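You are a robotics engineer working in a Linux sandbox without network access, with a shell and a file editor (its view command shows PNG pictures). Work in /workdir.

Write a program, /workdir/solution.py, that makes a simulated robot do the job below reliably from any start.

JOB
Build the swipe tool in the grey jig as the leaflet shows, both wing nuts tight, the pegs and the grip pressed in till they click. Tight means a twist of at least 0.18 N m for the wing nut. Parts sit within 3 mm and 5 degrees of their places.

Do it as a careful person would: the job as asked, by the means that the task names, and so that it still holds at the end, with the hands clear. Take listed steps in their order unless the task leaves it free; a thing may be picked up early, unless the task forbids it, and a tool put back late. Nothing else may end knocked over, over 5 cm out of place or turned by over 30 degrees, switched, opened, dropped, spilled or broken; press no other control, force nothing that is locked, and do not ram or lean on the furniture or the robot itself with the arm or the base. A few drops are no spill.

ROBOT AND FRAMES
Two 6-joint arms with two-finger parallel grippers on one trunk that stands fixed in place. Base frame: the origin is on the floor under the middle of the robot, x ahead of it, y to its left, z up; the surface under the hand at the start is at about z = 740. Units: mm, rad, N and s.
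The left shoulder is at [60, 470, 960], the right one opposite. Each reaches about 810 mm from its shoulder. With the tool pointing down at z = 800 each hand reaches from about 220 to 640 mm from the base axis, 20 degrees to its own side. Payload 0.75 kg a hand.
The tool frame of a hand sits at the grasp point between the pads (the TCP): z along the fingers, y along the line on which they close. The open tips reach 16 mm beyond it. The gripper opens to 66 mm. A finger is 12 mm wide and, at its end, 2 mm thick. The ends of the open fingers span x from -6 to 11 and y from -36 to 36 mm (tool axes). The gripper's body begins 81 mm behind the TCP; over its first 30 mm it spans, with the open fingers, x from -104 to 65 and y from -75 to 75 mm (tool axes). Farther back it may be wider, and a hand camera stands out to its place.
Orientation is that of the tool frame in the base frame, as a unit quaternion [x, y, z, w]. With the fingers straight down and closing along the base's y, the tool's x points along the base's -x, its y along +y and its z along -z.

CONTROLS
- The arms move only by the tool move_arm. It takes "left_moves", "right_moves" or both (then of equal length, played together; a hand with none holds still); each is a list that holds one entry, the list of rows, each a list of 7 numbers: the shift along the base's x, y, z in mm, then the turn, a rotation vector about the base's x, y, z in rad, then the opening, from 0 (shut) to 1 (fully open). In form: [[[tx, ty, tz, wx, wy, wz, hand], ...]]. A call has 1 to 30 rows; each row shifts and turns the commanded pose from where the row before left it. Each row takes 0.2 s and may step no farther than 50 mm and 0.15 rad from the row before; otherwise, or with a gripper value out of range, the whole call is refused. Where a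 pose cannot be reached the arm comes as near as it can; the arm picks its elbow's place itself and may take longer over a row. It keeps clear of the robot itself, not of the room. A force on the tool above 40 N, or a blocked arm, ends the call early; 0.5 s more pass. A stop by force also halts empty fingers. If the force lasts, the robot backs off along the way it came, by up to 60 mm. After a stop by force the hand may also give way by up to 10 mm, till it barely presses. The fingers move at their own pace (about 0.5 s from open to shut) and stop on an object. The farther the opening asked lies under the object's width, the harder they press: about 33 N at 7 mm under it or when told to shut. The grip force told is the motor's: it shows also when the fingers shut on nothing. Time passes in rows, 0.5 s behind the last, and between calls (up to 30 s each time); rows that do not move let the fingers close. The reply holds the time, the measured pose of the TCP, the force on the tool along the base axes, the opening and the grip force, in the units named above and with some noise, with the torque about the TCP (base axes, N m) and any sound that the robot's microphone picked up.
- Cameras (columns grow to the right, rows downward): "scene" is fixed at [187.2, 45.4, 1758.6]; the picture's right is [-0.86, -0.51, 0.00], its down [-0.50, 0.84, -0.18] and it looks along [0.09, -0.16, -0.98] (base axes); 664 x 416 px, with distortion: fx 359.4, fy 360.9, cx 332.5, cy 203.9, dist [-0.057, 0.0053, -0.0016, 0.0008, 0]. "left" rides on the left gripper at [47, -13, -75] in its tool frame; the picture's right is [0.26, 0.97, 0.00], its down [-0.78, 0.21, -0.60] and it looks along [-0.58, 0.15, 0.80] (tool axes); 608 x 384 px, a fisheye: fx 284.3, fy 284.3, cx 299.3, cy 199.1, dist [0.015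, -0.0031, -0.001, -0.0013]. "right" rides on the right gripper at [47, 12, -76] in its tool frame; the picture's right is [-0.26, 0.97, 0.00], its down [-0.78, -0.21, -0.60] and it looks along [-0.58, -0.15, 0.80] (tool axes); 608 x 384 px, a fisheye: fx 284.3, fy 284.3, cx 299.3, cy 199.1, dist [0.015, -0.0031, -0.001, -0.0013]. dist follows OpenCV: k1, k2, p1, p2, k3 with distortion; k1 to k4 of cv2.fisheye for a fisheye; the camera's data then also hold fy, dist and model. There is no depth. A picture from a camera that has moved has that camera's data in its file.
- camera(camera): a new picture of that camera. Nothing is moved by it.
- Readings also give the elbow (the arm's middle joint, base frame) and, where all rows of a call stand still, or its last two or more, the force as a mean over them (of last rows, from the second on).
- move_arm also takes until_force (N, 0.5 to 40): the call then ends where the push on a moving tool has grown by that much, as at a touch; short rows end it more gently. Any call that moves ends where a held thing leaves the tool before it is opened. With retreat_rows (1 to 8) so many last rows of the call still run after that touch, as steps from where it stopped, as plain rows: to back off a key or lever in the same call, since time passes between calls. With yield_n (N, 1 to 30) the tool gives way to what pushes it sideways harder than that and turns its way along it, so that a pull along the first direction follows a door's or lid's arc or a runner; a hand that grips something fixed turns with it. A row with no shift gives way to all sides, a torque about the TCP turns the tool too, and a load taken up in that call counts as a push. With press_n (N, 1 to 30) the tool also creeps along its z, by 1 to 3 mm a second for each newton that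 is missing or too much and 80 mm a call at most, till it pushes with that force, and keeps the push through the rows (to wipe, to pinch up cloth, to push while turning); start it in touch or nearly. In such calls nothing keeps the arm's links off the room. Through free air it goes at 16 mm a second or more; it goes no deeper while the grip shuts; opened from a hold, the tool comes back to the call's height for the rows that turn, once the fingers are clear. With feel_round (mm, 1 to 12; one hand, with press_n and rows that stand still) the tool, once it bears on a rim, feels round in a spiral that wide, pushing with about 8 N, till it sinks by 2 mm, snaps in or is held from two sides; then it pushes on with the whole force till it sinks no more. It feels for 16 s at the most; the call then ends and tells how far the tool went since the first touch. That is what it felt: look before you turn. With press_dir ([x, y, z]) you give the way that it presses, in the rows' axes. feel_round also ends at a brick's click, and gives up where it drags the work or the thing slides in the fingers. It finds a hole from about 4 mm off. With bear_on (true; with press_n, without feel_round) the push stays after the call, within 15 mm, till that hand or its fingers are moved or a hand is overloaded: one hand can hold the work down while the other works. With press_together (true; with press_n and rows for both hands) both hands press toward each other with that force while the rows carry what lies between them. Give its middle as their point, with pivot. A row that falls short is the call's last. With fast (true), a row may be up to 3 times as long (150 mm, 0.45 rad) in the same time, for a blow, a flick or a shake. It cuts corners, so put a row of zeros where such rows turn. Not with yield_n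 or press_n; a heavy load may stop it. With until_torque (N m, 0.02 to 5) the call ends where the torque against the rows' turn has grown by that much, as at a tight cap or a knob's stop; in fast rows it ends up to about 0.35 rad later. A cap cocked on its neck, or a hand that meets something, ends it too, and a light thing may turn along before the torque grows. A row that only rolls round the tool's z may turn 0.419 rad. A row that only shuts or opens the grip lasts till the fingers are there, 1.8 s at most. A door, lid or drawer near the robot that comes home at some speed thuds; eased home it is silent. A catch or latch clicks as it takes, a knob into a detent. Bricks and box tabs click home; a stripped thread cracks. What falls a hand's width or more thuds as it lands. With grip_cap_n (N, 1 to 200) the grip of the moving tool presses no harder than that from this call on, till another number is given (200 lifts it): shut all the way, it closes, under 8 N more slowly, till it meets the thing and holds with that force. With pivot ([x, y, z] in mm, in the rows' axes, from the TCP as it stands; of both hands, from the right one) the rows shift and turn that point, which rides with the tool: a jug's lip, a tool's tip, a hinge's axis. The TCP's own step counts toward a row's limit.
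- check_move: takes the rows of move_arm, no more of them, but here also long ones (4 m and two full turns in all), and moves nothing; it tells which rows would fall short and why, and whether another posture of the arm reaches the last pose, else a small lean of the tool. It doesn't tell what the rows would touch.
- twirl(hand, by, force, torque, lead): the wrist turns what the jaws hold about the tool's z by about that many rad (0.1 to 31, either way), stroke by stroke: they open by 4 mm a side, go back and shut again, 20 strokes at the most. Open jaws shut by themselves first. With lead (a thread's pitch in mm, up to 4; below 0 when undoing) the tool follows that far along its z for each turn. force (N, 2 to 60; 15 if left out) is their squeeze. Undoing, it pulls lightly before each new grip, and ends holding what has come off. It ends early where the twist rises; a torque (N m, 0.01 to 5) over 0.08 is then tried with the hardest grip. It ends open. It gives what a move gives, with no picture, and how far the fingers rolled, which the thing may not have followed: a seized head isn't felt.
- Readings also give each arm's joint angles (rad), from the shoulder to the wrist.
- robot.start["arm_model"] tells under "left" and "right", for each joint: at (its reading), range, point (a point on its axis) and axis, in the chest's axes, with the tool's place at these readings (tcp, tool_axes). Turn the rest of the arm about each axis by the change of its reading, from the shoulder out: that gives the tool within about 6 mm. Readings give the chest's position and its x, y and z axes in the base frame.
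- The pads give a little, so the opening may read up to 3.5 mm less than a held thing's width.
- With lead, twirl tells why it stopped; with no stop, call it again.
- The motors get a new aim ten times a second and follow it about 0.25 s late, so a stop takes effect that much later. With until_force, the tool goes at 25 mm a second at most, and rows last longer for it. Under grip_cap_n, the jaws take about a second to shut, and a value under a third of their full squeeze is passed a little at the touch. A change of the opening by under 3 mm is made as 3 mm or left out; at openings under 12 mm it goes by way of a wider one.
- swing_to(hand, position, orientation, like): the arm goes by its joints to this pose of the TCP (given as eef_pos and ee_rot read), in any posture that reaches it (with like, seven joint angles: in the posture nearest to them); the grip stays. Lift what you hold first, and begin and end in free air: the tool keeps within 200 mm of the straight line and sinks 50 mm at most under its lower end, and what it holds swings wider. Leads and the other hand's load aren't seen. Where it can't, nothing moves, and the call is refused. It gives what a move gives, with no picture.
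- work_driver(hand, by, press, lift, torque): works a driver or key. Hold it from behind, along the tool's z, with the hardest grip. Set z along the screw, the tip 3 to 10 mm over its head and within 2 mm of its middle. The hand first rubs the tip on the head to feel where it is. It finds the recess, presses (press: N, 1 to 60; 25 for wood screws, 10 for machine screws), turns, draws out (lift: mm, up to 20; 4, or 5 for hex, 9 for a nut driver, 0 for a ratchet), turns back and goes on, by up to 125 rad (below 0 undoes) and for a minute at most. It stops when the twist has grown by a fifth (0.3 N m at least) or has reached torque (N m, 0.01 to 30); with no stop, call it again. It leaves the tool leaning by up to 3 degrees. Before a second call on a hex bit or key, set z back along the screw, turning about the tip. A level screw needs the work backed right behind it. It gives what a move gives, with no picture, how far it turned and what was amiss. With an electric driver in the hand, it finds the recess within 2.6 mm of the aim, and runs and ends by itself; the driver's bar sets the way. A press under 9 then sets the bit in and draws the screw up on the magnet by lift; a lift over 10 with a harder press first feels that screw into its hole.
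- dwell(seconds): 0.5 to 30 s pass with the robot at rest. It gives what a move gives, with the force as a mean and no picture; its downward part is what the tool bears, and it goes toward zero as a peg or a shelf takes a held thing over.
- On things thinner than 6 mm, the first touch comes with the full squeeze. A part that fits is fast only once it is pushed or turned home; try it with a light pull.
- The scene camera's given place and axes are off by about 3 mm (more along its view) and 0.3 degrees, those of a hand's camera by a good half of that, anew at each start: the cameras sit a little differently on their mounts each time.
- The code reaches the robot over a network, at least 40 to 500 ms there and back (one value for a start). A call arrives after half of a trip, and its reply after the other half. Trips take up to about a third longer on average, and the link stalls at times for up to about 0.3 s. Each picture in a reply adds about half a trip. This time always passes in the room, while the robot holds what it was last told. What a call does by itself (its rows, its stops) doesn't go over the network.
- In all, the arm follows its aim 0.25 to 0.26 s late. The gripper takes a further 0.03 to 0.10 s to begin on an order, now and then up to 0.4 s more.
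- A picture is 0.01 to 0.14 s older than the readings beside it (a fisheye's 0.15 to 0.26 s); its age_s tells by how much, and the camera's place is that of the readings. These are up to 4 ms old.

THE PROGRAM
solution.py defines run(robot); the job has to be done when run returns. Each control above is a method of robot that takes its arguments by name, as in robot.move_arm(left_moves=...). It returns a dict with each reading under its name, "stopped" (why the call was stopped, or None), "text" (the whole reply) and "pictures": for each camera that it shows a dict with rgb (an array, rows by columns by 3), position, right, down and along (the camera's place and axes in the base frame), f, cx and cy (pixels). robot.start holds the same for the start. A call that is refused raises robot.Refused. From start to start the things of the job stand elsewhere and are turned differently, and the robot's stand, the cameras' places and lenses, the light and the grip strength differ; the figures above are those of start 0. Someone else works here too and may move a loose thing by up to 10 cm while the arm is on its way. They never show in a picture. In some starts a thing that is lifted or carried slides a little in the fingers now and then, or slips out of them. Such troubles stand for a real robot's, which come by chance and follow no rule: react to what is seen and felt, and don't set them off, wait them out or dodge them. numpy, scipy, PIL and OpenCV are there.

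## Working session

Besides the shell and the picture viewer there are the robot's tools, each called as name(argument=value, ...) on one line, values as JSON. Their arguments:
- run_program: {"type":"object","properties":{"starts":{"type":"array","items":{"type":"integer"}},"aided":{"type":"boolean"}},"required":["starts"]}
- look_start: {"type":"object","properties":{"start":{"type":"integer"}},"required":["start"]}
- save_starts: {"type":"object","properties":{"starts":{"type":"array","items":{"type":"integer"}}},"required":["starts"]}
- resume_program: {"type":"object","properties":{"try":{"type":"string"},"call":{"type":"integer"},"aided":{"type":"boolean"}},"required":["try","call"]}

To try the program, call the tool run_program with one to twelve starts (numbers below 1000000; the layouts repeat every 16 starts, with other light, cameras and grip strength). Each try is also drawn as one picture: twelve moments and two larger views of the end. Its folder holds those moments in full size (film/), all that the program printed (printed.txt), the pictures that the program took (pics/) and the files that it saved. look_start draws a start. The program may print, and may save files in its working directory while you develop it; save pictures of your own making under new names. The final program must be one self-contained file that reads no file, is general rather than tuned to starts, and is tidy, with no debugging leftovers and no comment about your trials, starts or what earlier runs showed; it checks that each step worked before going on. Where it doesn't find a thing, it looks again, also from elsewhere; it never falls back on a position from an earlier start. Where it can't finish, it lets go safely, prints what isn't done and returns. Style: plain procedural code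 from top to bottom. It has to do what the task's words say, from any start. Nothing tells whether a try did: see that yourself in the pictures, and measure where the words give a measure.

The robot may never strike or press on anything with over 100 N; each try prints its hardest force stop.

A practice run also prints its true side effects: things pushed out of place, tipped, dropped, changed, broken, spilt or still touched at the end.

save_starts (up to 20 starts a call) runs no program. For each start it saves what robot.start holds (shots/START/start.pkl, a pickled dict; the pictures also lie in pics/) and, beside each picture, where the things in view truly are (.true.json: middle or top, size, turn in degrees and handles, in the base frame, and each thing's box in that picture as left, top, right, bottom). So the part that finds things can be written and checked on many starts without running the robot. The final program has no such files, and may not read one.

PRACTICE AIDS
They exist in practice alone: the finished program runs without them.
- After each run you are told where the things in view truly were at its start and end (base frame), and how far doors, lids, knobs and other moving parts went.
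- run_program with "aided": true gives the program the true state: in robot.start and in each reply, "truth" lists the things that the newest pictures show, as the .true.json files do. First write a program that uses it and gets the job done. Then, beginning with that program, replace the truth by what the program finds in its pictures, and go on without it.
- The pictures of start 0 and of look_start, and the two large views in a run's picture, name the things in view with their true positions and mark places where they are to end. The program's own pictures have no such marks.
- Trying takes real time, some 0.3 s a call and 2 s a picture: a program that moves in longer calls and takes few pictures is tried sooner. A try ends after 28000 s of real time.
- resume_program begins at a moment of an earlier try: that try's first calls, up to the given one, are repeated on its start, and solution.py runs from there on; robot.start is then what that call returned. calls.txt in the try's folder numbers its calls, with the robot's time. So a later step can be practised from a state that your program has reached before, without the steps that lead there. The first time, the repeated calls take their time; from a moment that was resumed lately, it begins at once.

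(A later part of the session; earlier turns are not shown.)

View /tmp/m.png

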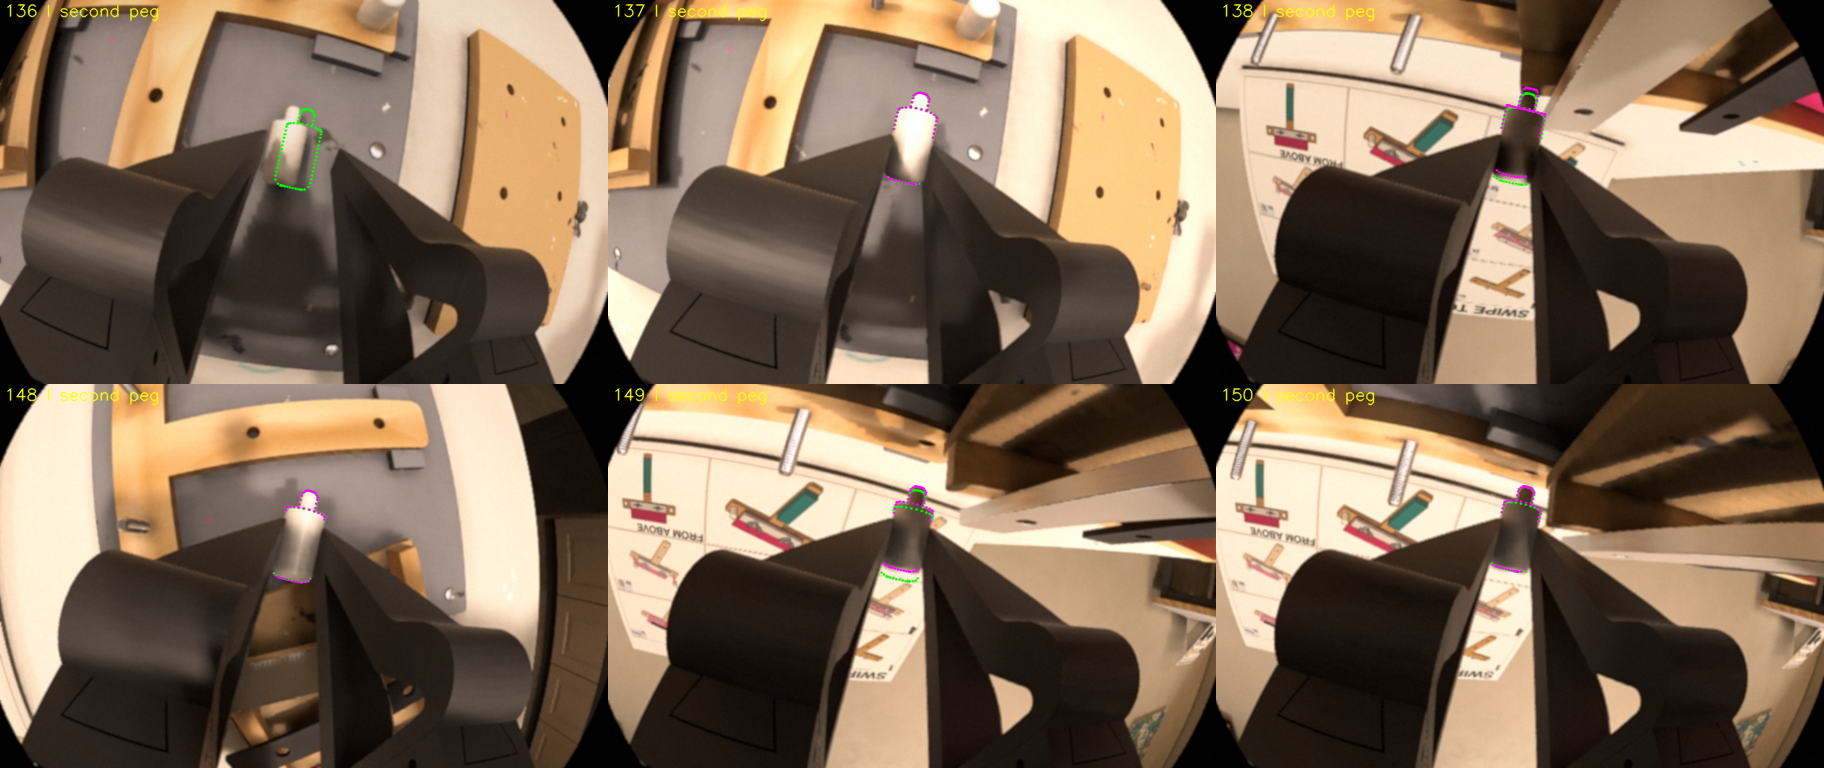

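```bash
cd /workdir/dev; wc -l src/*; cat src/00_head.py src/10_math.py src/20_arm.py src/30_cam.py
```

```text
   28 src/00_head.py
   79 src/10_math.py
  244 src/20_arm.py
  172 src/30_cam.py
   29 src/35_shapes.py
   58 src/36_parts.py
   29 src/37_hand.py
  114 src/40_calib.py
   83 src/42_search.py
   69 src/45_find.py
  103 src/50_move.py
   68 src/55_survey.py
  100 src/60_grasp.py
   32 src/61_seats.py
  123 src/62_stock.py
   73 src/64_locate.py
  106 src/65_plan.py
  107 src/70_carry.py
   55 src/75_insert.py
  110 src/80_nut.py
   81 src/90_main.py
 1863 total
"""Builds the swipe tool in its jig: sheet, rubber strip, clamp bar, wing nuts, pegs, grip.

The jig serves as a calibration target: every hand-camera picture of it refines the arms' joint
offsets, so that all poses here are true poses in the base frame (mm, rad). Parts are located by
fitting their edges to the pictures.
"""
from functools import lru_cache

import cv2
import numpy as np
from scipy.spatial import ConvexHull
from scipy.spatial.transform import Rotation

X, Y, Z = np.eye(3)
DOWN = np.diag([-1.0, 1.0, -1.0])
TABLE = 740.0


class Record:
    def __init__(self, **fields):
        vars(self).update(fields)


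class Failed(Exception):
    """A step did not work."""


world = Record(dice=np.random.default_rng(0))
# ---------------------------------------------------------------- poses

def rot(vector):
    return cv2.Rodrigues(np.asarray(vector, float))[0]


def turn(axis, degrees):
    return rot(np.asarray(axis, float) * np.radians(degrees))


def pose(rotation=np.eye(3), position=(0, 0, 0)):
    T = np.eye(4)
    T[:3, :3], T[:3, 3] = rotation, position
    return T


def shift(x, y, z):
    return pose(position=(x, y, z))


def raised(T, height):
    return shift(0, 0, height) @ T


def spin(axis, degrees):
    return pose(turn(axis, degrees))


def inv(T):
    return pose(T[:3, :3].T, -T[:3, :3].T @ T[:3, 3])


def apply(T, points):
    return np.asarray(points, float) @ T[:3, :3].T + T[:3, 3]


def unit(v):
    return v / (np.sqrt(np.einsum("...i,...i", v, v))[..., None] + 1e-12)


def gap(A, B):
    """Shift and rotation vector that lead from pose B to pose A."""
    return np.r_[A[:3, 3] - B[:3, 3], Rotation.from_matrix(A[:3, :3] @ B[:3, :3].T).as_rotvec()]


def small(twist):
    """Pose of a shift and rotation vector, or a stack of such."""
    T = np.zeros(twist.shape[:-1] + (4, 4))
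    T[..., :3, :3] = Rotation.from_rotvec(twist[..., 3:].reshape(-1, 3)).as_matrix().reshape(T[..., :3, :3].shape)
    T[..., :3, 3], T[..., 3, 3] = twist[..., :3], 1
    return T


def blend(A, B, share):
    d = gap(B, A) * share
    return pose(rot(d[3:]) @ A[:3, :3], A[:3, 3] + d[:3])


def adjoint(T):
    """Carries a twist from the frame T to the frame that T is given in."""
    R = T[:3, :3]
    return np.block([[R, np.cross(T[:3, 3], R.T).T], [np.zeros((3, 3)), R]])


def facing(heading, lean=0.0, roll=0.0):
    """Tool pointing down, its tip leaning towards the heading (camera side low), all in degrees."""
    return turn(Z, heading) @ turn(Y, -lean) @ turn(X, roll) @ DOWN


def bearing(v):
    return np.degrees(np.arctan2(v[1], v[0]))


def angle(a, b):
    return np.degrees(np.arccos(np.clip(unit(a) @ unit(b), -1, 1)))


def wrap(degrees, period=360):
    return (degrees + period / 2) % period - period / 2
# ---------------------------------------------------------------- arms

JOINT_AXES = (2, 1, 1, 2, 1, 2)
JOINT_LOW = np.array([-2.8, -1.3, 0.34, -2.85, 0.22, -2.9])
JOINT_HIGH = np.array([2.8, 1.4, 2.6, 2.85, 2.1, 2.9])
JOINT_NOISE = np.array([1.8, 1.8, 3, 6, 4, 7]) * 1e-3
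BACK_OFF = np.array([8, 26, 20, 22, 18, 22]) * 1e-3
BIAS_LIMIT = np.array([8, 8, 10, 0.04, 0.04, 0.04])
JOINT_STIFFNESS = np.array([200, 280, 260, 90, 90, 10]) * 1e3
FULL_OPEN = 66.0
FINGERTIP, PAD = np.array([3.5, 0, 15.7]), np.array([3.5, 0, 11.5])


def chain(arm, angles):
    """Nominal tool pose, and the twist of each joint, for the given joint angles."""
    R, point, twists = np.eye(3), arm.shoulder, np.zeros((6, 6))
    for i, length in enumerate((0, arm.upper, arm.fore, 0, 0, arm.hand)):
        a = R[:, JOINT_AXES[i]]
        twists[:, i] = (point[1] * a[2] - point[2] * a[1], point[2] * a[0] - point[0] * a[2],
                        point[0] * a[1] - point[1] * a[0], *a)
        R = rot(a * angles[i]) @ R
        point = point + length * R[:, 2]
    return pose(R, point), twists


def nominal_pose(arm, angles):
    return chain(arm, angles)[0]


def nominal_angles(arm, T):
    """Elbow-up joint angles for one nominal tool pose or a stack of them."""
    d = T[..., :3, 3] - arm.hand * T[..., :3, 2] - arm.shoulder
    a0, out = np.arctan2(d[..., 1], d[..., 0]), np.hypot(d[..., 0], d[..., 1])
    cosine = (out ** 2 + d[..., 2] ** 2 - arm.upper ** 2 - arm.fore ** 2) / (2 * arm.upper * arm.fore)
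    a2 = np.arccos(np.clip(cosine, -1, 1))
    a1 = np.arctan2(out, d[..., 2]) - np.arctan2(arm.fore * np.sin(a2), arm.upper + arm.fore * np.cos(a2))
    c0, s0, c, s = np.cos(a0), np.sin(a0), np.cos(a1 + a2), np.sin(a1 + a2)
    back = np.stack([c0 * c, s0 * c, -s, -s0, c0, 0 * c, c0 * s, s0 * s, c], -1)
    M = back.reshape(a0.shape + (3, 3)) @ T[..., :3, :3]
    return np.stack([a0, a1, a2, np.arctan2(M[..., 1, 2], M[..., 0, 2]),
                     np.arccos(np.clip(M[..., 2, 2], -1, 1)), np.arctan2(M[..., 2, 1], -M[..., 2, 0])], -1)


def footing(arm):
    """How the whole arm truly stands, against its nominal place."""
    return shift(*arm.shoulder) @ small(world.state[arm.states[18:]]) @ shift(*-arm.shoulder)


def tool_at(arm, angles):
    return footing(arm) @ nominal_pose(arm, angles)


def angles_for(arm, T):
    return nominal_angles(arm, inv(footing(arm)) @ T)


def slack(arm, angles):
    """Distance of true joint angles from the nearest limit; negative where a pose is out of reach."""
    angles = angles - world.state[arm.states[:6]]
    return np.minimum((angles - JOINT_LOW) * (1, 2, 0.45, 1, 1, 1), (JOINT_HIGH - angles) * (1, 2, 1, 1, 1, 1)).min(-1)


def reach(arm, tools):
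    return slack(arm, angles_for(arm, tools))


def read_pose(name, reply):
    return pose(Rotation.from_quat(reply[name + "_ee_rot"]).as_matrix(), reply[name + "_eef_pos"])


def make_arm(name, index, start):
    model = start["arm_model"][name]
    chest = pose(np.array(start["chest axes"]).T, start["chest position"])
    shoulder, elbow, wrist, tcp = apply(chest, model["point"] + [model["tcp"]])[[1, 3, 5, 7]]
    arm = Record(name=name, shoulder=shoulder, upper=np.linalg.norm(elbow - shoulder),
                 fore=np.linalg.norm(wrist - elbow), hand=np.linalg.norm(tcp - wrist),
                 side=np.sign(shoulder[1]), states=24 * index + np.arange(24), held=None, parked=False,
                 oriented=False)
    reading = pose(Rotation.from_matrix(chest[:3, :3] @ np.transpose(model["tool_axes"])).as_matrix(), tcp)
    arm.mount = inv(reading) @ camera_pose(start["pictures"][name])
    arm.reading = arm.aim = arm.last_look = nominal_angles(arm, reading)
    arm.width = arm.opening = FULL_OPEN
    arm.way, arm.bias, arm.landings = np.zeros(6), np.zeros(6), 0
    arm.droop = np.zeros(6)
    arm.play = np.array([2.7, 11, 8.3, 2.5, 4.5, 2]) * 1e-3
    arm.doubt = np.tile(np.diag([0.005, 0.0012]) ** 2, (6, 1, 1))
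    arm.command, arm.adrift = command_for(arm, arm.reading), False
    return arm


def trailing(arm, angles):
    """How far each joint trails its command: by the arm's weight, and by friction in the way that it turns."""
    upper, fore = np.sin(angles[1]), np.sin(angles[1] + angles[2])
    return arm.droop - (0, 0.023 * upper + 0.003 * fore, 0.009 * fore, 0, 0, 0) + arm.way * arm.play


def command_for(arm, angles):
    return nominal_pose(arm, angles + trailing(arm, angles))


def offsets(arm, reading):
    """True minus read joint angles; the local part fades away from where it was last seen."""
    state = world.state[arm.states]
    return state[:6] + state[12:18] * np.exp(-np.linalg.norm(reading - arm.last_look) / LOCAL_RANGE)


def true_angles(arm):
    return arm.reading + offsets(arm, arm.reading)


def tool(arm):
    return tool_at(arm, true_angles(arm))


def note(reply):
    for arm in world.arms:
        arm.reading = nominal_angles(arm, read_pose(arm.name, reply))
        arm.width = reply[arm.name + "_width"]
    world.reply = reply


def restart(arm):
    """The robot has given up its commanded pose; the next free move will show where that now is."""
    arm.aim, arm.way = arm.reading, np.zeros(6)
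    arm.command, arm.adrift = command_for(arm, arm.reading), True


def send(arm, commands, **options):
    """Plays commanded poses, one to a row, at the arm's present opening; returns the replies' text."""
    rows = []
    for T in commands:
        step = gap(T, arm.command)
        parts = int(np.ceil(max(np.linalg.norm(step[:3]) / 48, np.linalg.norm(step[3:]) / 0.14, 1)))
        step = np.r_[(step[:3] / parts).round(1), (step[3:] / parts).round(4)]
        rows += [[*map(float, step), float(np.clip(arm.opening / FULL_OPEN, 0, 1))]] * parts
        arm.command = pose(rot(parts * step[3:]) @ arm.command[:3, :3], arm.command[:3, 3] + parts * step[:3])
    heard = ""
    for first in range(0, len(rows), 30):
        reply = world.robot.move_arm(**{arm.name + "_moves": [rows[first:first + 30]]}, **options)
        note(reply)
        heard += reply["text"]
        trace(arm, rows[first:first + 30], reply)  # DBG
        if reply["stopped"]:
            restart(arm)
            raise Failed(reply["stopped"].split(";")[0])
    return heard


def learn_play(arm, travel):
    """Tracks each joint's droop and play from how far it has stopped short."""
    arm.doubt += np.linalg.norm(travel) * np.diag([0.002, 0.0003]) ** 2
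    for j in np.flatnonzero((travel * arm.way > 0.015) & (abs(arm.aim - arm.reading) < 0.04)):
        h, miss = np.array([1, arm.way[j]]), arm.aim[j] - arm.reading[j]
        gain = arm.doubt[j] @ h / (h @ arm.doubt[j] @ h + JOINT_NOISE[j] ** 2)
        arm.droop[j] += gain[0] * miss
        arm.play[j] = np.clip(arm.play[j] + gain[1] * miss, 0.001, 0.03)
        arm.doubt[j] -= np.outer(gain, h @ arm.doubt[j])


def drive(arm, path, learn=True):
    """Follows true joint angles, leading each joint by its play in the way that it turns."""
    before, commands = arm.reading, []
    arm.aim, arm.way = arm.reading, np.zeros(6)
    for angles in path:
        step = angles - offsets(arm, angles - world.state[arm.states[:6]]) - arm.aim
        step[abs(step) < 3e-4] = 0
        arm.aim, arm.way = arm.aim + step, np.where(step == 0, arm.way, np.sign(step))
        commands.append(command_for(arm, arm.aim))
    send(arm, commands + commands[-1:])
    if np.linalg.norm(gap(nominal_pose(arm, arm.aim), nominal_pose(arm, arm.reading)) * (1, 1, 1, 100, 100, 100)) > 35:
        print('   restart in drive', vec(gap(nominal_pose(arm, arm.aim), nominal_pose(arm, arm.reading)) * DEG))  # DBG
        restart(arm)
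    elif arm.adrift:
        arm.command, arm.adrift = command_for(arm, arm.reading), (arm.way * (arm.reading - before))[1] < 0.015
    elif learn and arm.reading[2] > 0.55:
        learn_play(arm, arm.reading - before)


def line(arm, A, B, step=25.0):
    """Joint angles along the straight way between two tool poses."""
    d = gap(B, A)
    rows = int(np.ceil(max(np.linalg.norm(d[:3]), 250 * np.linalg.norm(d[3:]), 1e-3) / step))
    return angles_for(arm, np.array([blend(A, B, (k + 1) / rows) for k in range(rows)]))


def sweep(a, b):
    """Joint angles along the straight way between two postures."""
    rows = int(np.ceil(max((abs(b - a) * [600, 600, 500, 250, 300, 250]).max(), 1) / 28))
    return a + np.outer(np.arange(1, rows + 1) / rows, b - a)


def jacobian(arm, point):
    """Shift of a point and turn of the tool per joint angle."""
    twists = adjoint(footing(arm)) @ chain(arm, true_angles(arm))[1]
    return np.vstack([twists[:3] + np.cross(twists[3:].T, point).T, twists[3:]])


def aimed_off(arm, T, point=PAD):
    """Joint angles to ask for, so that the tool's point gets to where it is at T."""
    return angles_for(arm, pose(rot(arm.bias[3:]) @ T[:3, :3], apply(T, point) + arm.bias[:3]) @ shift(*-point))


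def land(arm, T, point=PAD, tolerance=0.5, tries=8):
    """Comes down to T along one short way, so that the joints' play repeats and can be aimed off."""
    back = angles_for(arm, raised(T, 14)) - angles_for(arm, T)
    back = np.where(back < 0, -1, 1) * np.maximum(abs(back), BACK_OFF)
    for attempt in range(tries):
        drive(arm, aimed_off(arm, T, point) + np.outer((1, 1, 0.58, 0.32, 0.16, 0.06, 0), back), learn=False)
        miss = gap(T @ shift(*point), tool(arm) @ shift(*point))
        arm.bias = np.clip(arm.bias + miss / (1.15 + 0.55 * min(arm.landings, 5)), -BIAS_LIMIT, BIAS_LIMIT)
        arm.landings += 1
        error = np.linalg.norm(miss * (1, 1, 0.2, 15, 15, 25))
        if error < tolerance * (1 + 0.06 * attempt):
            break
    if np.linalg.norm(miss[:3]) > 10:
        restart(arm)
        raise Failed(f"the {arm.name} arm falls short")
    return error


def sink(arm, depth, step=6.0, up=Z):
    """Lowers the command straight down from a landing."""
    rows = int(abs(depth) / step) + 1
    send(arm, [shift(*-up * depth * min(k / rows, 1)) @ arm.command for k in range(1, rows + 2)])


def feel_down(arm, depth):
    """Sinks by millimetres, so far or until something bears the tool; tells whether the way was free."""
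    levels = [apply(tool(arm), PAD)[2]]
    while levels[0] - levels[-1] < depth:
        sink(arm, 1)
        levels.append(apply(tool(arm), PAD)[2])
        if len(levels) > 4 and levels[-4] - levels[-1] < 1:
            print('     felt', vec(-np.diff(levels)))  # DBG
            return False
    return True


def set_fingers(arm, opening, force=200, rows=3):
    opening = min(opening, FULL_OPEN)
    if opening != arm.opening:
        arm.opening = opening
        send(arm, [arm.command] * rows, grip_cap_n=force)
    return arm.width
# ---------------------------------------------------------------- cameras and edge fitting

def camera_pose(picture):
    U, _, V = np.linalg.svd(np.c_[picture["right"], picture["down"], picture["along"]])
    return pose(U @ V, picture["position"])


def fisheye(view, x, y, z):
    """Column and row of points given in the camera's frame."""
    fx, fy, cx, cy, k1, k2, k3, k4 = view.lens
    r = np.sqrt(x * x + y * y) + 1e-9
    t = np.arctan2(r, z)
    s = np.minimum(t * t, 2.2)
    scale = t * (1 + s * (k1 + s * (k2 + s * (k3 + s * k4)))) / r
    return cx + fx * scale * x, cy + fy * scale * y


def project(view, points):
    return np.stack(fisheye(view, points[..., 0], points[..., 1], points[..., 2]), -1)


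def pixels(view, points):
    return project(view, apply(inv(view.pose), points))


def in_frame(view, uv, border=4):
    (rows, columns, _), (f, _, cx, cy), u, v = view.rgb.shape, view.lens[:4], uv[..., 0], uv[..., 1]
    inside = (u > border) & (v > border) & (u < columns - 1 - border) & (v < rows - 1 - border)
    return inside & ((u - cx) ** 2 + (v - cy) ** 2 < (1.02 * f) ** 2)


def sample(image, uv):
    uv = uv.astype(np.float32)
    return np.float32(cv2.remap(image, uv[..., 0], uv[..., 1], cv2.INTER_CUBIC, borderMode=cv2.BORDER_REPLICATE))


def edge(a, b, out, faces=(Z, Z), sharp=True, step=3.0, radius=0.0, key=(0, 0, 0)):
    """Samples of a straight edge: place, tangent, outward side, both face normals, sharpness, rounding,
    and the colour in which the inner side outshines the outer (zero if unknown)."""
    a, b = np.array(a, float), np.array(b, float)
    count = max(1, round(np.linalg.norm(b - a) / step))
    points = a + np.outer((np.arange(count) + 0.5) / count, b - a)
    return np.c_[points, np.tile(np.r_[unit(b - a), out, faces[0], faces[1], sharp, radius, key], (count, 1))]


def circle(centre, radius, count=24):
    a = (np.arange(count) + 0.5) * 2 * np.pi / count
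    return np.add(centre, radius * np.c_[np.cos(a), np.sin(a), 0 * a])


def hole(centre, radius, key=(0, 0, 0), face=Z):
    rim = circle(centre, radius * 1.02, 16)
    return np.vstack([edge(a, b, unit(centre - (a + b) / 2), (face, face), key=key)
                      for a, b in zip(rim, np.roll(rim, 1, 0))])


def box(x, y, z):
    return np.array([(a, b, c) for a in x for b in y for c in z], float)


def post(x, y, radius, low, high):
    return np.vstack([circle((x, y, low), radius), circle((x, y, high), radius)])


def hull_edges(points, step=1.5, crease=180, radius=0.0, key=(0, 0, 0)):
    """Edge samples of a convex solid; those bent by more than crease degrees show from the front too."""
    hull, found = ConvexHull(points), []
    for i, corners in enumerate(hull.simplices):
        for k, j in enumerate(hull.neighbors[i]):
            faces = hull.equations[i, :3], hull.equations[j, :3]
            bend = angle(*faces)
            if i < j and bend > 1:
                a, b = points[np.delete(corners, k)]
                found.append(edge(a, b, unit(faces[0] + faces[1]), faces, bend > crease, step, radius, key))
    return np.vstack(found)


def make_shape(solids, edges=None):
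    """A rigid shape made of convex solids."""
    planes = [np.unique(ConvexHull(points).equations.round(5), axis=0) for points in solids]
    boxes = [((points.max(0) + points.min(0)) / 2, np.ptp(points, axis=0) / 2) for points in solids]
    return Record(solids=solids, planes=planes, boxes=boxes, edges=edges)


def hidden(points, eye, shape, T, margin):
    """Which points the shape at pose T, grown by the margin, hides from the eye."""
    back = inv(T)
    points, eye = apply(back, points), apply(back, eye)
    result = np.zeros(len(points), bool)
    for planes in shape.planes:
        height = planes[:, :3] @ points.T + planes[:, 3:] - margin
        rate = planes[:, :3] @ (eye - points).T
        crossing = -height / np.where(rate == 0, 1e-9, rate)
        result |= (crossing * (rate < 0)).max(0, initial=0) < np.where(rate < 0, 1, crossing).min(0, initial=1)
    return result


def outlining(E, eyes):
    """Which edge samples show as edges from an eye, or several, given in the shape's frame."""
    first, second = [eyes @ faces.T > (E[:, :3] * faces).sum(1) for faces in (E[:, 9:12], E[:, 12:15])]
    return (first != second) | (first & (E[:, 15] > 0))


def visible_edges(view, shape, T):
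    eye = view.pose[:3, 3]
    E = shape.edges[outlining(shape.edges, apply(inv(T), eye))]
    points = apply(T, E[:, :3])
    shown = in_frame(view, pixels(view, points)) & ~hidden(points, eye, shape, T, -0.05)
    for other, place, margin in view.covers:
        if other is not shape:
            shown[shown] = ~hidden(points[shown], eye, other, place, margin)
    return E[shown]


def edge_geometry(view, T, E):
    """Pixel, outward image normal and derivative by the shape's own twist for each edge sample."""
    relative = inv(view.pose) @ T
    points = apply(relative, E[:, :3])
    uv = project(view, points)
    D = np.stack([(project(view, points + 0.01 * axis) - uv) / 0.01 for axis in relative[:3, :3].T], -1)
    tangent = unit(np.einsum("nij,nj->ni", D, E[:, 3:6]))
    normal = np.c_[-tangent[:, 1], tangent[:, 0]]
    slope = np.einsum("ni,nij->nj", normal, D)
    side = np.where((slope * E[:, 6:9]).sum(1) < 0, -1, 1)[:, None]
    uv = uv + normal * side * E[:, 16:17] * np.linalg.norm(slope, axis=1, keepdims=True)
    return uv, normal * side, np.c_[slope, np.cross(E[:, :3], slope)] * side


def find_edges(view, key, uv, normal, spread):
    """Offset and strength of the likeliest image edge along each normal."""
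    steps = np.arange(-np.ceil(3 * spread) - 2, np.ceil(3 * spread) + 2.1, 0.5)
    along = normal[:, None, ::-1] * (-0.8, 0.8)
    probe = uv[:, None] + steps[:, None] * normal[:, None]
    colours = sum(sample(view.rgb, probe + k * along) for k in (-1, 0, 1)) / 3
    light = colours ** 2 / (2 * colours.mean((1, 2), keepdims=True) + 20)
    fall, steps = light[:, :-2] - light[:, 2:], steps[1:-1]
    fall = np.where(key.any(1)[:, None], np.einsum("nsc,nc->ns", fall, key), np.sqrt((fall ** 2).mean(2)))
    peaks = np.zeros_like(fall)
    peaks[:, 1:-1] = fall[:, 1:-1] * ((fall[:, 1:-1] >= fall[:, :-2]) & (fall[:, 1:-1] > fall[:, 2:]))
    merit = np.sqrt(peaks.clip(0)) * np.exp(-0.5 * (steps / (1.7 * spread)) ** 2)
    best, each = merit.argmax(1).clip(1, len(steps) - 2), np.arange(len(uv))
    a, b, c = fall[each, best - 1], fall[each, best], fall[each, best + 1]
    offset = steps[best] + 0.5 * np.clip(0.5 * (a - c) / np.minimum(a - 2 * b + c, -1e-6), -1, 1)
    return offset, np.where(merit.max(1) > 0, b, 0)


def fit(views, shape, guess, covariance, faint=10.0):
    """Fits the shape's edges to the views, held to the guess by its covariance (own-frame twist)."""
    T, stiffness, spread = guess, np.linalg.inv(covariance), None
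    result = Record(pose=guess, information=np.zeros((6, 6)), count=0, share=0.0)
    for _ in range(10):
        seen = [(view, visible_edges(view, shape, T)) for view in views]
        seen = [(view, *edge_geometry(view, T, E), E[:, 17:]) for view, E in seen if len(E) > 3]
        if not seen:
            break
        J = np.vstack([item[3] for item in seen])
        if spread is None:
            spread = np.clip(np.sqrt(((J @ covariance) * J).sum(1).mean()), 1.0, 9.0)
        offset, strength = np.hstack([find_edges(view, key, uv, n, spread) for view, uv, n, _, key in seen])
        drift, step = gap(inv(guess) @ T, np.eye(4)), np.zeros(6)
        for _ in range(5):
            miss = offset - J @ step
            weight = np.clip(strength / faint, 0, 1) ** 2 / (1 + (miss / (0.8 * spread)) ** 2) ** 2
            weighted = J.T * weight / (1.2 * spread) ** 2
            step = np.linalg.solve(weighted @ J + stiffness, weighted @ offset - stiffness @ drift)
        T = T @ small(step)
        good = (abs(offset - J @ step) < 0.9) & (strength > 0.4 * faint)
        result = Record(pose=T, information=weighted @ J, count=good.sum(), share=good.mean())
        if spread <= 0.6:
            break
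        spread = max(0.6, 0.68 * spread)
    return result
```

```bash
cd /workdir/dev; cat src/35_shapes.py src/36_parts.py src/37_hand.py src/40_calib.py
```

```text
# ---------------------------------------------------------------- shapes

STUD, PEG_HOLE, GRIP_HOLES = 36.0, 82.0, (-58.0, -122.0)
STUD_TOP, PLATE_TOP, JIG_FOOT = 24.5, -9.0, -21.0


def paddle_shape():
    edges = [edge((15, -91, 0), (15, 91, 0), X), edge((-150, -8, 0), (-150, 8, 0), -X)]
    for s in (-1, 1):
        edges += [edge((-15, 16 * s, 0), (-15, 91 * s, 0), -X), edge((-11, 95 * s, 0), (11, 95 * s, 0), s * Y),
                  edge((-143, 14 * s, 0), (-17, 14 * s, 0), s * Y), hole((0, PEG_HOLE * s, -0.85), 3.35)]
    edges += [hole((x, 0, -0.85), 3.35) for x in GRIP_HOLES]
    solids = [box((-15, 15), (-95, 95), (-8, -1)), box((-150, -15), (-14, 14), (-8, -1))]
    edges = np.vstack(edges)
    edges[:, 17] = 1
    return make_shape(solids + [post(0, STUD * s, 3.5, 0, STUD_TOP) for s in (-1, 1)], edges)


def jig_shape():
    solids = [box((-168.25, 33.25), (-110.3, 110.3), (JIG_FOOT, -10.9))]
    edges = hull_edges(solids[0], 5, radius=1.75, key=(-0.4, -0.4, -0.2))
    for s in (-1, 1):
        solids += [box((-27, -15), (60 * s, 90 * s), (-8, 0)), box((-14, 14), (95 * s, 105 * s), (-8, 0)),
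                   box((-145, -125), (14 * s, 24 * s), (-8, 0))]
    return make_shape(solids, edges[edges[:, 2] > -11])


PADDLE, JIG = paddle_shape(), jig_shape()
PLATE = make_shape([box((-170, 35), (-112, 112), (JIG_FOOT, PLATE_TOP))])
def rounded(x, y, z, corner):
    """Points of a slab with rounded upright corners."""
    centres = box((x[0] + corner, x[1] - corner), (y[0] + corner, y[1] - corner), z)
    return np.vstack([circle(centre, corner * 1.01, 16) for centre in centres])


def strip_shape(x, thickness, key, crease=180):
    """Origin: on the underside, midway between the holes; the length runs along y."""
    edges = [hull_edges(rounded(x, (-65, 65), (0, thickness), 3), 2.5, crease, key=key)]
    edges += [hole((0, STUD * s, thickness), 3.45) for s in (-1, 1)]
    return make_shape([box((x[0] + 0.9, x[1] - 0.9), (-64.1, 64.1), (0, thickness))], np.vstack(edges))


def nut_shape():
    """Origin: middle of the underside; the wings stand along y."""
    profile = ((5.5, 1.4), (13.6, 5.5), (16, 12.3), (15.1, 18), (10.1, 18), (5.5, 8.1))
    solids = [np.array([(x, y * s, z) for y, z in profile for x in (-1.4, 1.4)]) for s in (-1, 1)]
    solids.append(post(0, 0, 6.85, 0, 8.1))
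    edges = [hull_edges(points, crease=70) for points in solids]
    edges += [hole((0, 0, 8.1), 3.2, (1, 0, 0)), hole((0, 0, 0), 3.2, (1, 0, 0), -Z)]
    return make_shape(solids, np.vstack(edges))


def peg_shape():
    """Origin: where the pin leaves the body; the pin points down."""
    solids = [np.vstack([post(0, 0, 7, 0, 21.5), circle((0, 0, 23.3), 6.25), circle((0, 0, 24.05), 4.4)]),
              np.vstack([post(0, 0, 2.9, -6.5, 0), circle((0, 0, -7.6), 1.9)])]
    return make_shape(solids, np.vstack([hull_edges(points, crease=70) for points in solids]))


def grip_shape():
    """Origin: middle of the underside; the length runs along x."""
    body = np.vstack([rounded((inset - 48, 48 - inset), (inset - 13, 13 - inset), (z, 14 - z), 4 - inset)
                      for z, inset in ((-0.1, 3), (1.1, 1.1), (3, 0))])
    solids = [body, post(-32, 0, 2.7, -8, 0), post(32, 0, 2.7, -8, 0)]
    return make_shape(solids, np.vstack([hull_edges(points, 2, key=(-1.5, 0.75, 0.75)) for points in solids]))


SHEET = strip_shape((-12, 44), 2, (1, -1.2, 0.2))
RUBBER = strip_shape((-10, 10), 3, (-1, 0, 0))
BAR = strip_shape((-11, 11), 6, (0, 0, 0), 70)
NUT, PEG, GRIP = nut_shape(), peg_shape(), grip_shape()


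def furniture_shape(solids, unseen=()):
    return make_shape([*solids, *unseen], np.vstack([hull_edges(points, 4, 60) for points in solids]))


def leaflet_shape():
    """Origin: middle of the board's foot; the room behind the board counts as filled."""
    edges = [edge((0, -210, 2), (0, 210, 2), -X, (-X, -X), step=4)]
    edges += [edge((0, y, 0), (0, y, 200), np.sign(y) * Y, (-X, -X), step=4) for y in (-210, 210)]
    return make_shape([box((0.5, 400), (-209.5, 209.5), (0, 335))], np.vstack(edges))


LEAFLET = leaflet_shape()
BLOCK = furniture_shape([box((-90, 90), (-62, 62), (0, 14))], [post(*p, 2.5, 14, 21) for p in box((-60, 60), (-33, 33), (0,))[:, :2]])
REST = furniture_shape([box((-60, 60), (-82, 82), (0, 4))] + [box((43 * s, 53 * s), (-82, 82), (4, 20)) for s in (-1, 1)])
FINGER_SECTIONS = np.array([(-58, -28, 30, 6, 29), (-43, -28, 30, 5, 29), (-35, -22, 22, 4.5, 26),
                            (-20, -16, 18, 3.3, 20.5), (0, -7, 13, 1.8, 10), (15.7, -2, 9, 0.6, 2)])


def finger_section(z, across=2):
    """Points round one finger at the depth z; y counts outwards from the opening."""
    x0, x1, y0, y1 = [np.interp(z, FINGER_SECTIONS[:, 0], column) for column in FINGER_SECTIONS.T[1:]]
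    return box(np.linspace(x0, x1, across), (y0, y1), (z,))


FINGER = make_shape([np.vstack([finger_section(z) for z in depths]) for depths in ((15.7, 0, -20, -35), (-35, -43, -58))])
FINGER_POINTS = np.vstack([finger_section(z, 3) for z in (15.7, 11.5, 7, 3, -2, -8, -14, -20, -28, -36, -45, -58)])
BODY_POINTS = np.vstack([box((-22, 22), np.linspace(-75, 75, 7), (-75, -110)), box((40, 63), (-26, 0, 26), (-72, -105)),
                         box((-104, -80, -55), (-27, 27), (-100, -140)), circle((0, 0, -150), 45, 8),
                         circle((0, 0, -200), 50, 8), circle((0, 0, -245), 40, 8)])


def finger_poses(T, width):
    return [T @ np.diag([1.0, s, 1, 1]) @ shift(0, width / 2, 0) for s in (1, -1)]


def finger_covers(view):
    return [(FINGER, T, 1.2) for T in finger_poses(view.tool, view.width)]


def covers(view):
    """Everything known that can hide something in a view."""
    things = [(thing.shape, where(thing), 1) for thing in world.parts + world.furniture if thing.shape is not BACKDROP]
    return finger_covers(view) + [(PADDLE, paddle_pose(), 1), (JIG, jig_pose(), 0)] + things
# ---------------------------------------------------------------- calibration on the jig

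LOCAL_RANGE = 1.0
LOCAL_SPREAD = np.array([0.3, 0.4, 0.5, 0.8, 0.8, 0.8]) * 1e-3
JIG_STATES, PADDLE_STATES = np.arange(48, 52), np.arange(52, 55)


def start_calibration():
    """State: per arm joint offsets, camera mount, local offsets and footing; the jig; the paddle."""
    arm = np.r_[0.03, 0.03, 0.04, 0.06, 0.06, 0.06, [1.5] * 3, [0.004] * 3, LOCAL_SPREAD, 4, 4, 3,
                0.007, 0.007, 0.001]
    world.state = np.zeros(55)
    world.covariance = np.diag(np.r_[arm, arm, 100, 100, 0.1, 1.0, 0.3, 0.3, 0.003] ** 2)


def jig_pose():
    x, y, z, yaw = world.state[JIG_STATES]
    return pose(rot(yaw * Z), (x, y, z))


def paddle_pose():
    x, y, yaw = world.state[PADDLE_STATES]
    return jig_pose() @ pose(rot(yaw * Z), (x, y, 0))


def lens_in_hand(arm):
    return arm.mount @ small(world.state[arm.states[6:12]])


def aim_view(view):
    """Sets the view's true pose from the calibration; returns its twist per state."""
    arm = view.arm
    nominal, twists = chain(arm, view.reading + offsets(arm, view.reading))
    view.tool, twists = footing(arm) @ nominal, adjoint(footing(arm)) @ twists
    view.pose = view.tool @ lens_in_hand(arm)
    view.covers = covers(view)
    derivative = np.zeros((6, 55))
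    derivative[:, arm.states] = np.c_[twists, adjoint(view.pose), twists, adjoint(shift(*arm.shoulder))]
    return derivative


def sighting(view, shape):
    """Expected pose of the jig or paddle, and its own-frame twist per state as the camera sees it."""
    derivative = -aim_view(view)
    T = jig_pose() if shape is JIG else paddle_pose()
    derivative[:, JIG_STATES] = adjoint(pose(position=jig_pose()[:3, 3]))[:, [0, 1, 2, 5]]
    if shape is PADDLE:
        derivative[:, PADDLE_STATES] = adjoint(T)[:, [0, 1, 5]]
    return T, adjoint(inv(T)) @ derivative


def absorb(view, shape, found):
    """Iterated Kalman update from a fit of the jig or paddle; far-off fits are dropped."""
    seen, before, P = inv(view.pose) @ found.pose, world.state.copy(), world.covariance
    noise = np.linalg.inv(found.information + 1e-6 * np.eye(6)) + np.diag([0.1] * 3 + [5e-4] * 3) ** 2
    for _ in range(3):
        T, H = sighting(view, shape)
        miss = gap(inv(T) @ view.pose @ seen, np.eye(4)) + H @ (world.state - before)
        surprise = np.linalg.inv(H @ P @ H.T + noise)
        world.state = before + P @ H.T @ surprise @ miss
    accepted = miss @ surprise @ miss < 40
    view.log.append((int(found.count), round(float(found.share), 2), round(float(miss @ surprise @ miss), 1)))  # DBG
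    if accepted:
        P = P - P @ H.T @ surprise @ H @ P
        world.covariance = (P + P.T) / 2
    else:
        world.state = before
    aim_view(view)
    return accepted


def calibrate(view):
    """Lets the paddle and jig in a view refine the calibration; tells whether they were seen."""
    arm, P = view.arm, world.covariance
    local = arm.states[12:18]
    fade = np.exp(-(np.linalg.norm(view.reading - arm.last_look) + 0.01) / LOCAL_RANGE)
    world.state[local] *= fade
    P[local] *= fade
    P[:, local] *= fade
    P[local, local] += (1 - fade ** 2) * LOCAL_SPREAD ** 2
    P[PADDLE_STATES, PADDLE_STATES] += np.array([0.03, 0.03, 3e-4]) ** 2
    arm.last_look, used = view.reading, False
    for shape in (PADDLE, JIG):
        T, H = sighting(view, shape)
        found = fit([view], shape, T, H @ world.covariance @ H.T + np.diag([0.5] * 3 + [0.003] * 3) ** 2, 20)
        if found.count > 25 and found.share > 0.5:
            used |= absorb(view, shape, found)
    return used


def make_view(arm, picture):
    lens = np.r_[picture["f"], picture["fy"], picture["cx"], picture["cy"], picture["dist"]].tolist()
    view = Record(arm=arm, rgb=picture["rgb"], lens=lens, width=arm.width, reading=arm.reading)
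    view.log = []  # DBG
    aim_view(view)
    return view


def look(arm):
    view = make_view(arm, world.robot.camera(camera=arm.name)["pictures"][arm.name])
    view.calibrated = arm.oriented and calibrate(view)
    keep(view)  # DBG
    return view


def unsettle_paddle():
    """Work on the paddle may have moved it in the jig."""
    world.covariance[PADDLE_STATES, PADDLE_STATES] += np.array([0.8, 0.2, 0.002]) ** 2


def pin_jig():
    """From here on the jig's place is taken as exact, and the arms are judged against it."""
    P = world.covariance
    world.covariance = P - P[:, JIG_STATES] @ np.linalg.solve(P[np.ix_(JIG_STATES, JIG_STATES)], P[JIG_STATES])
```

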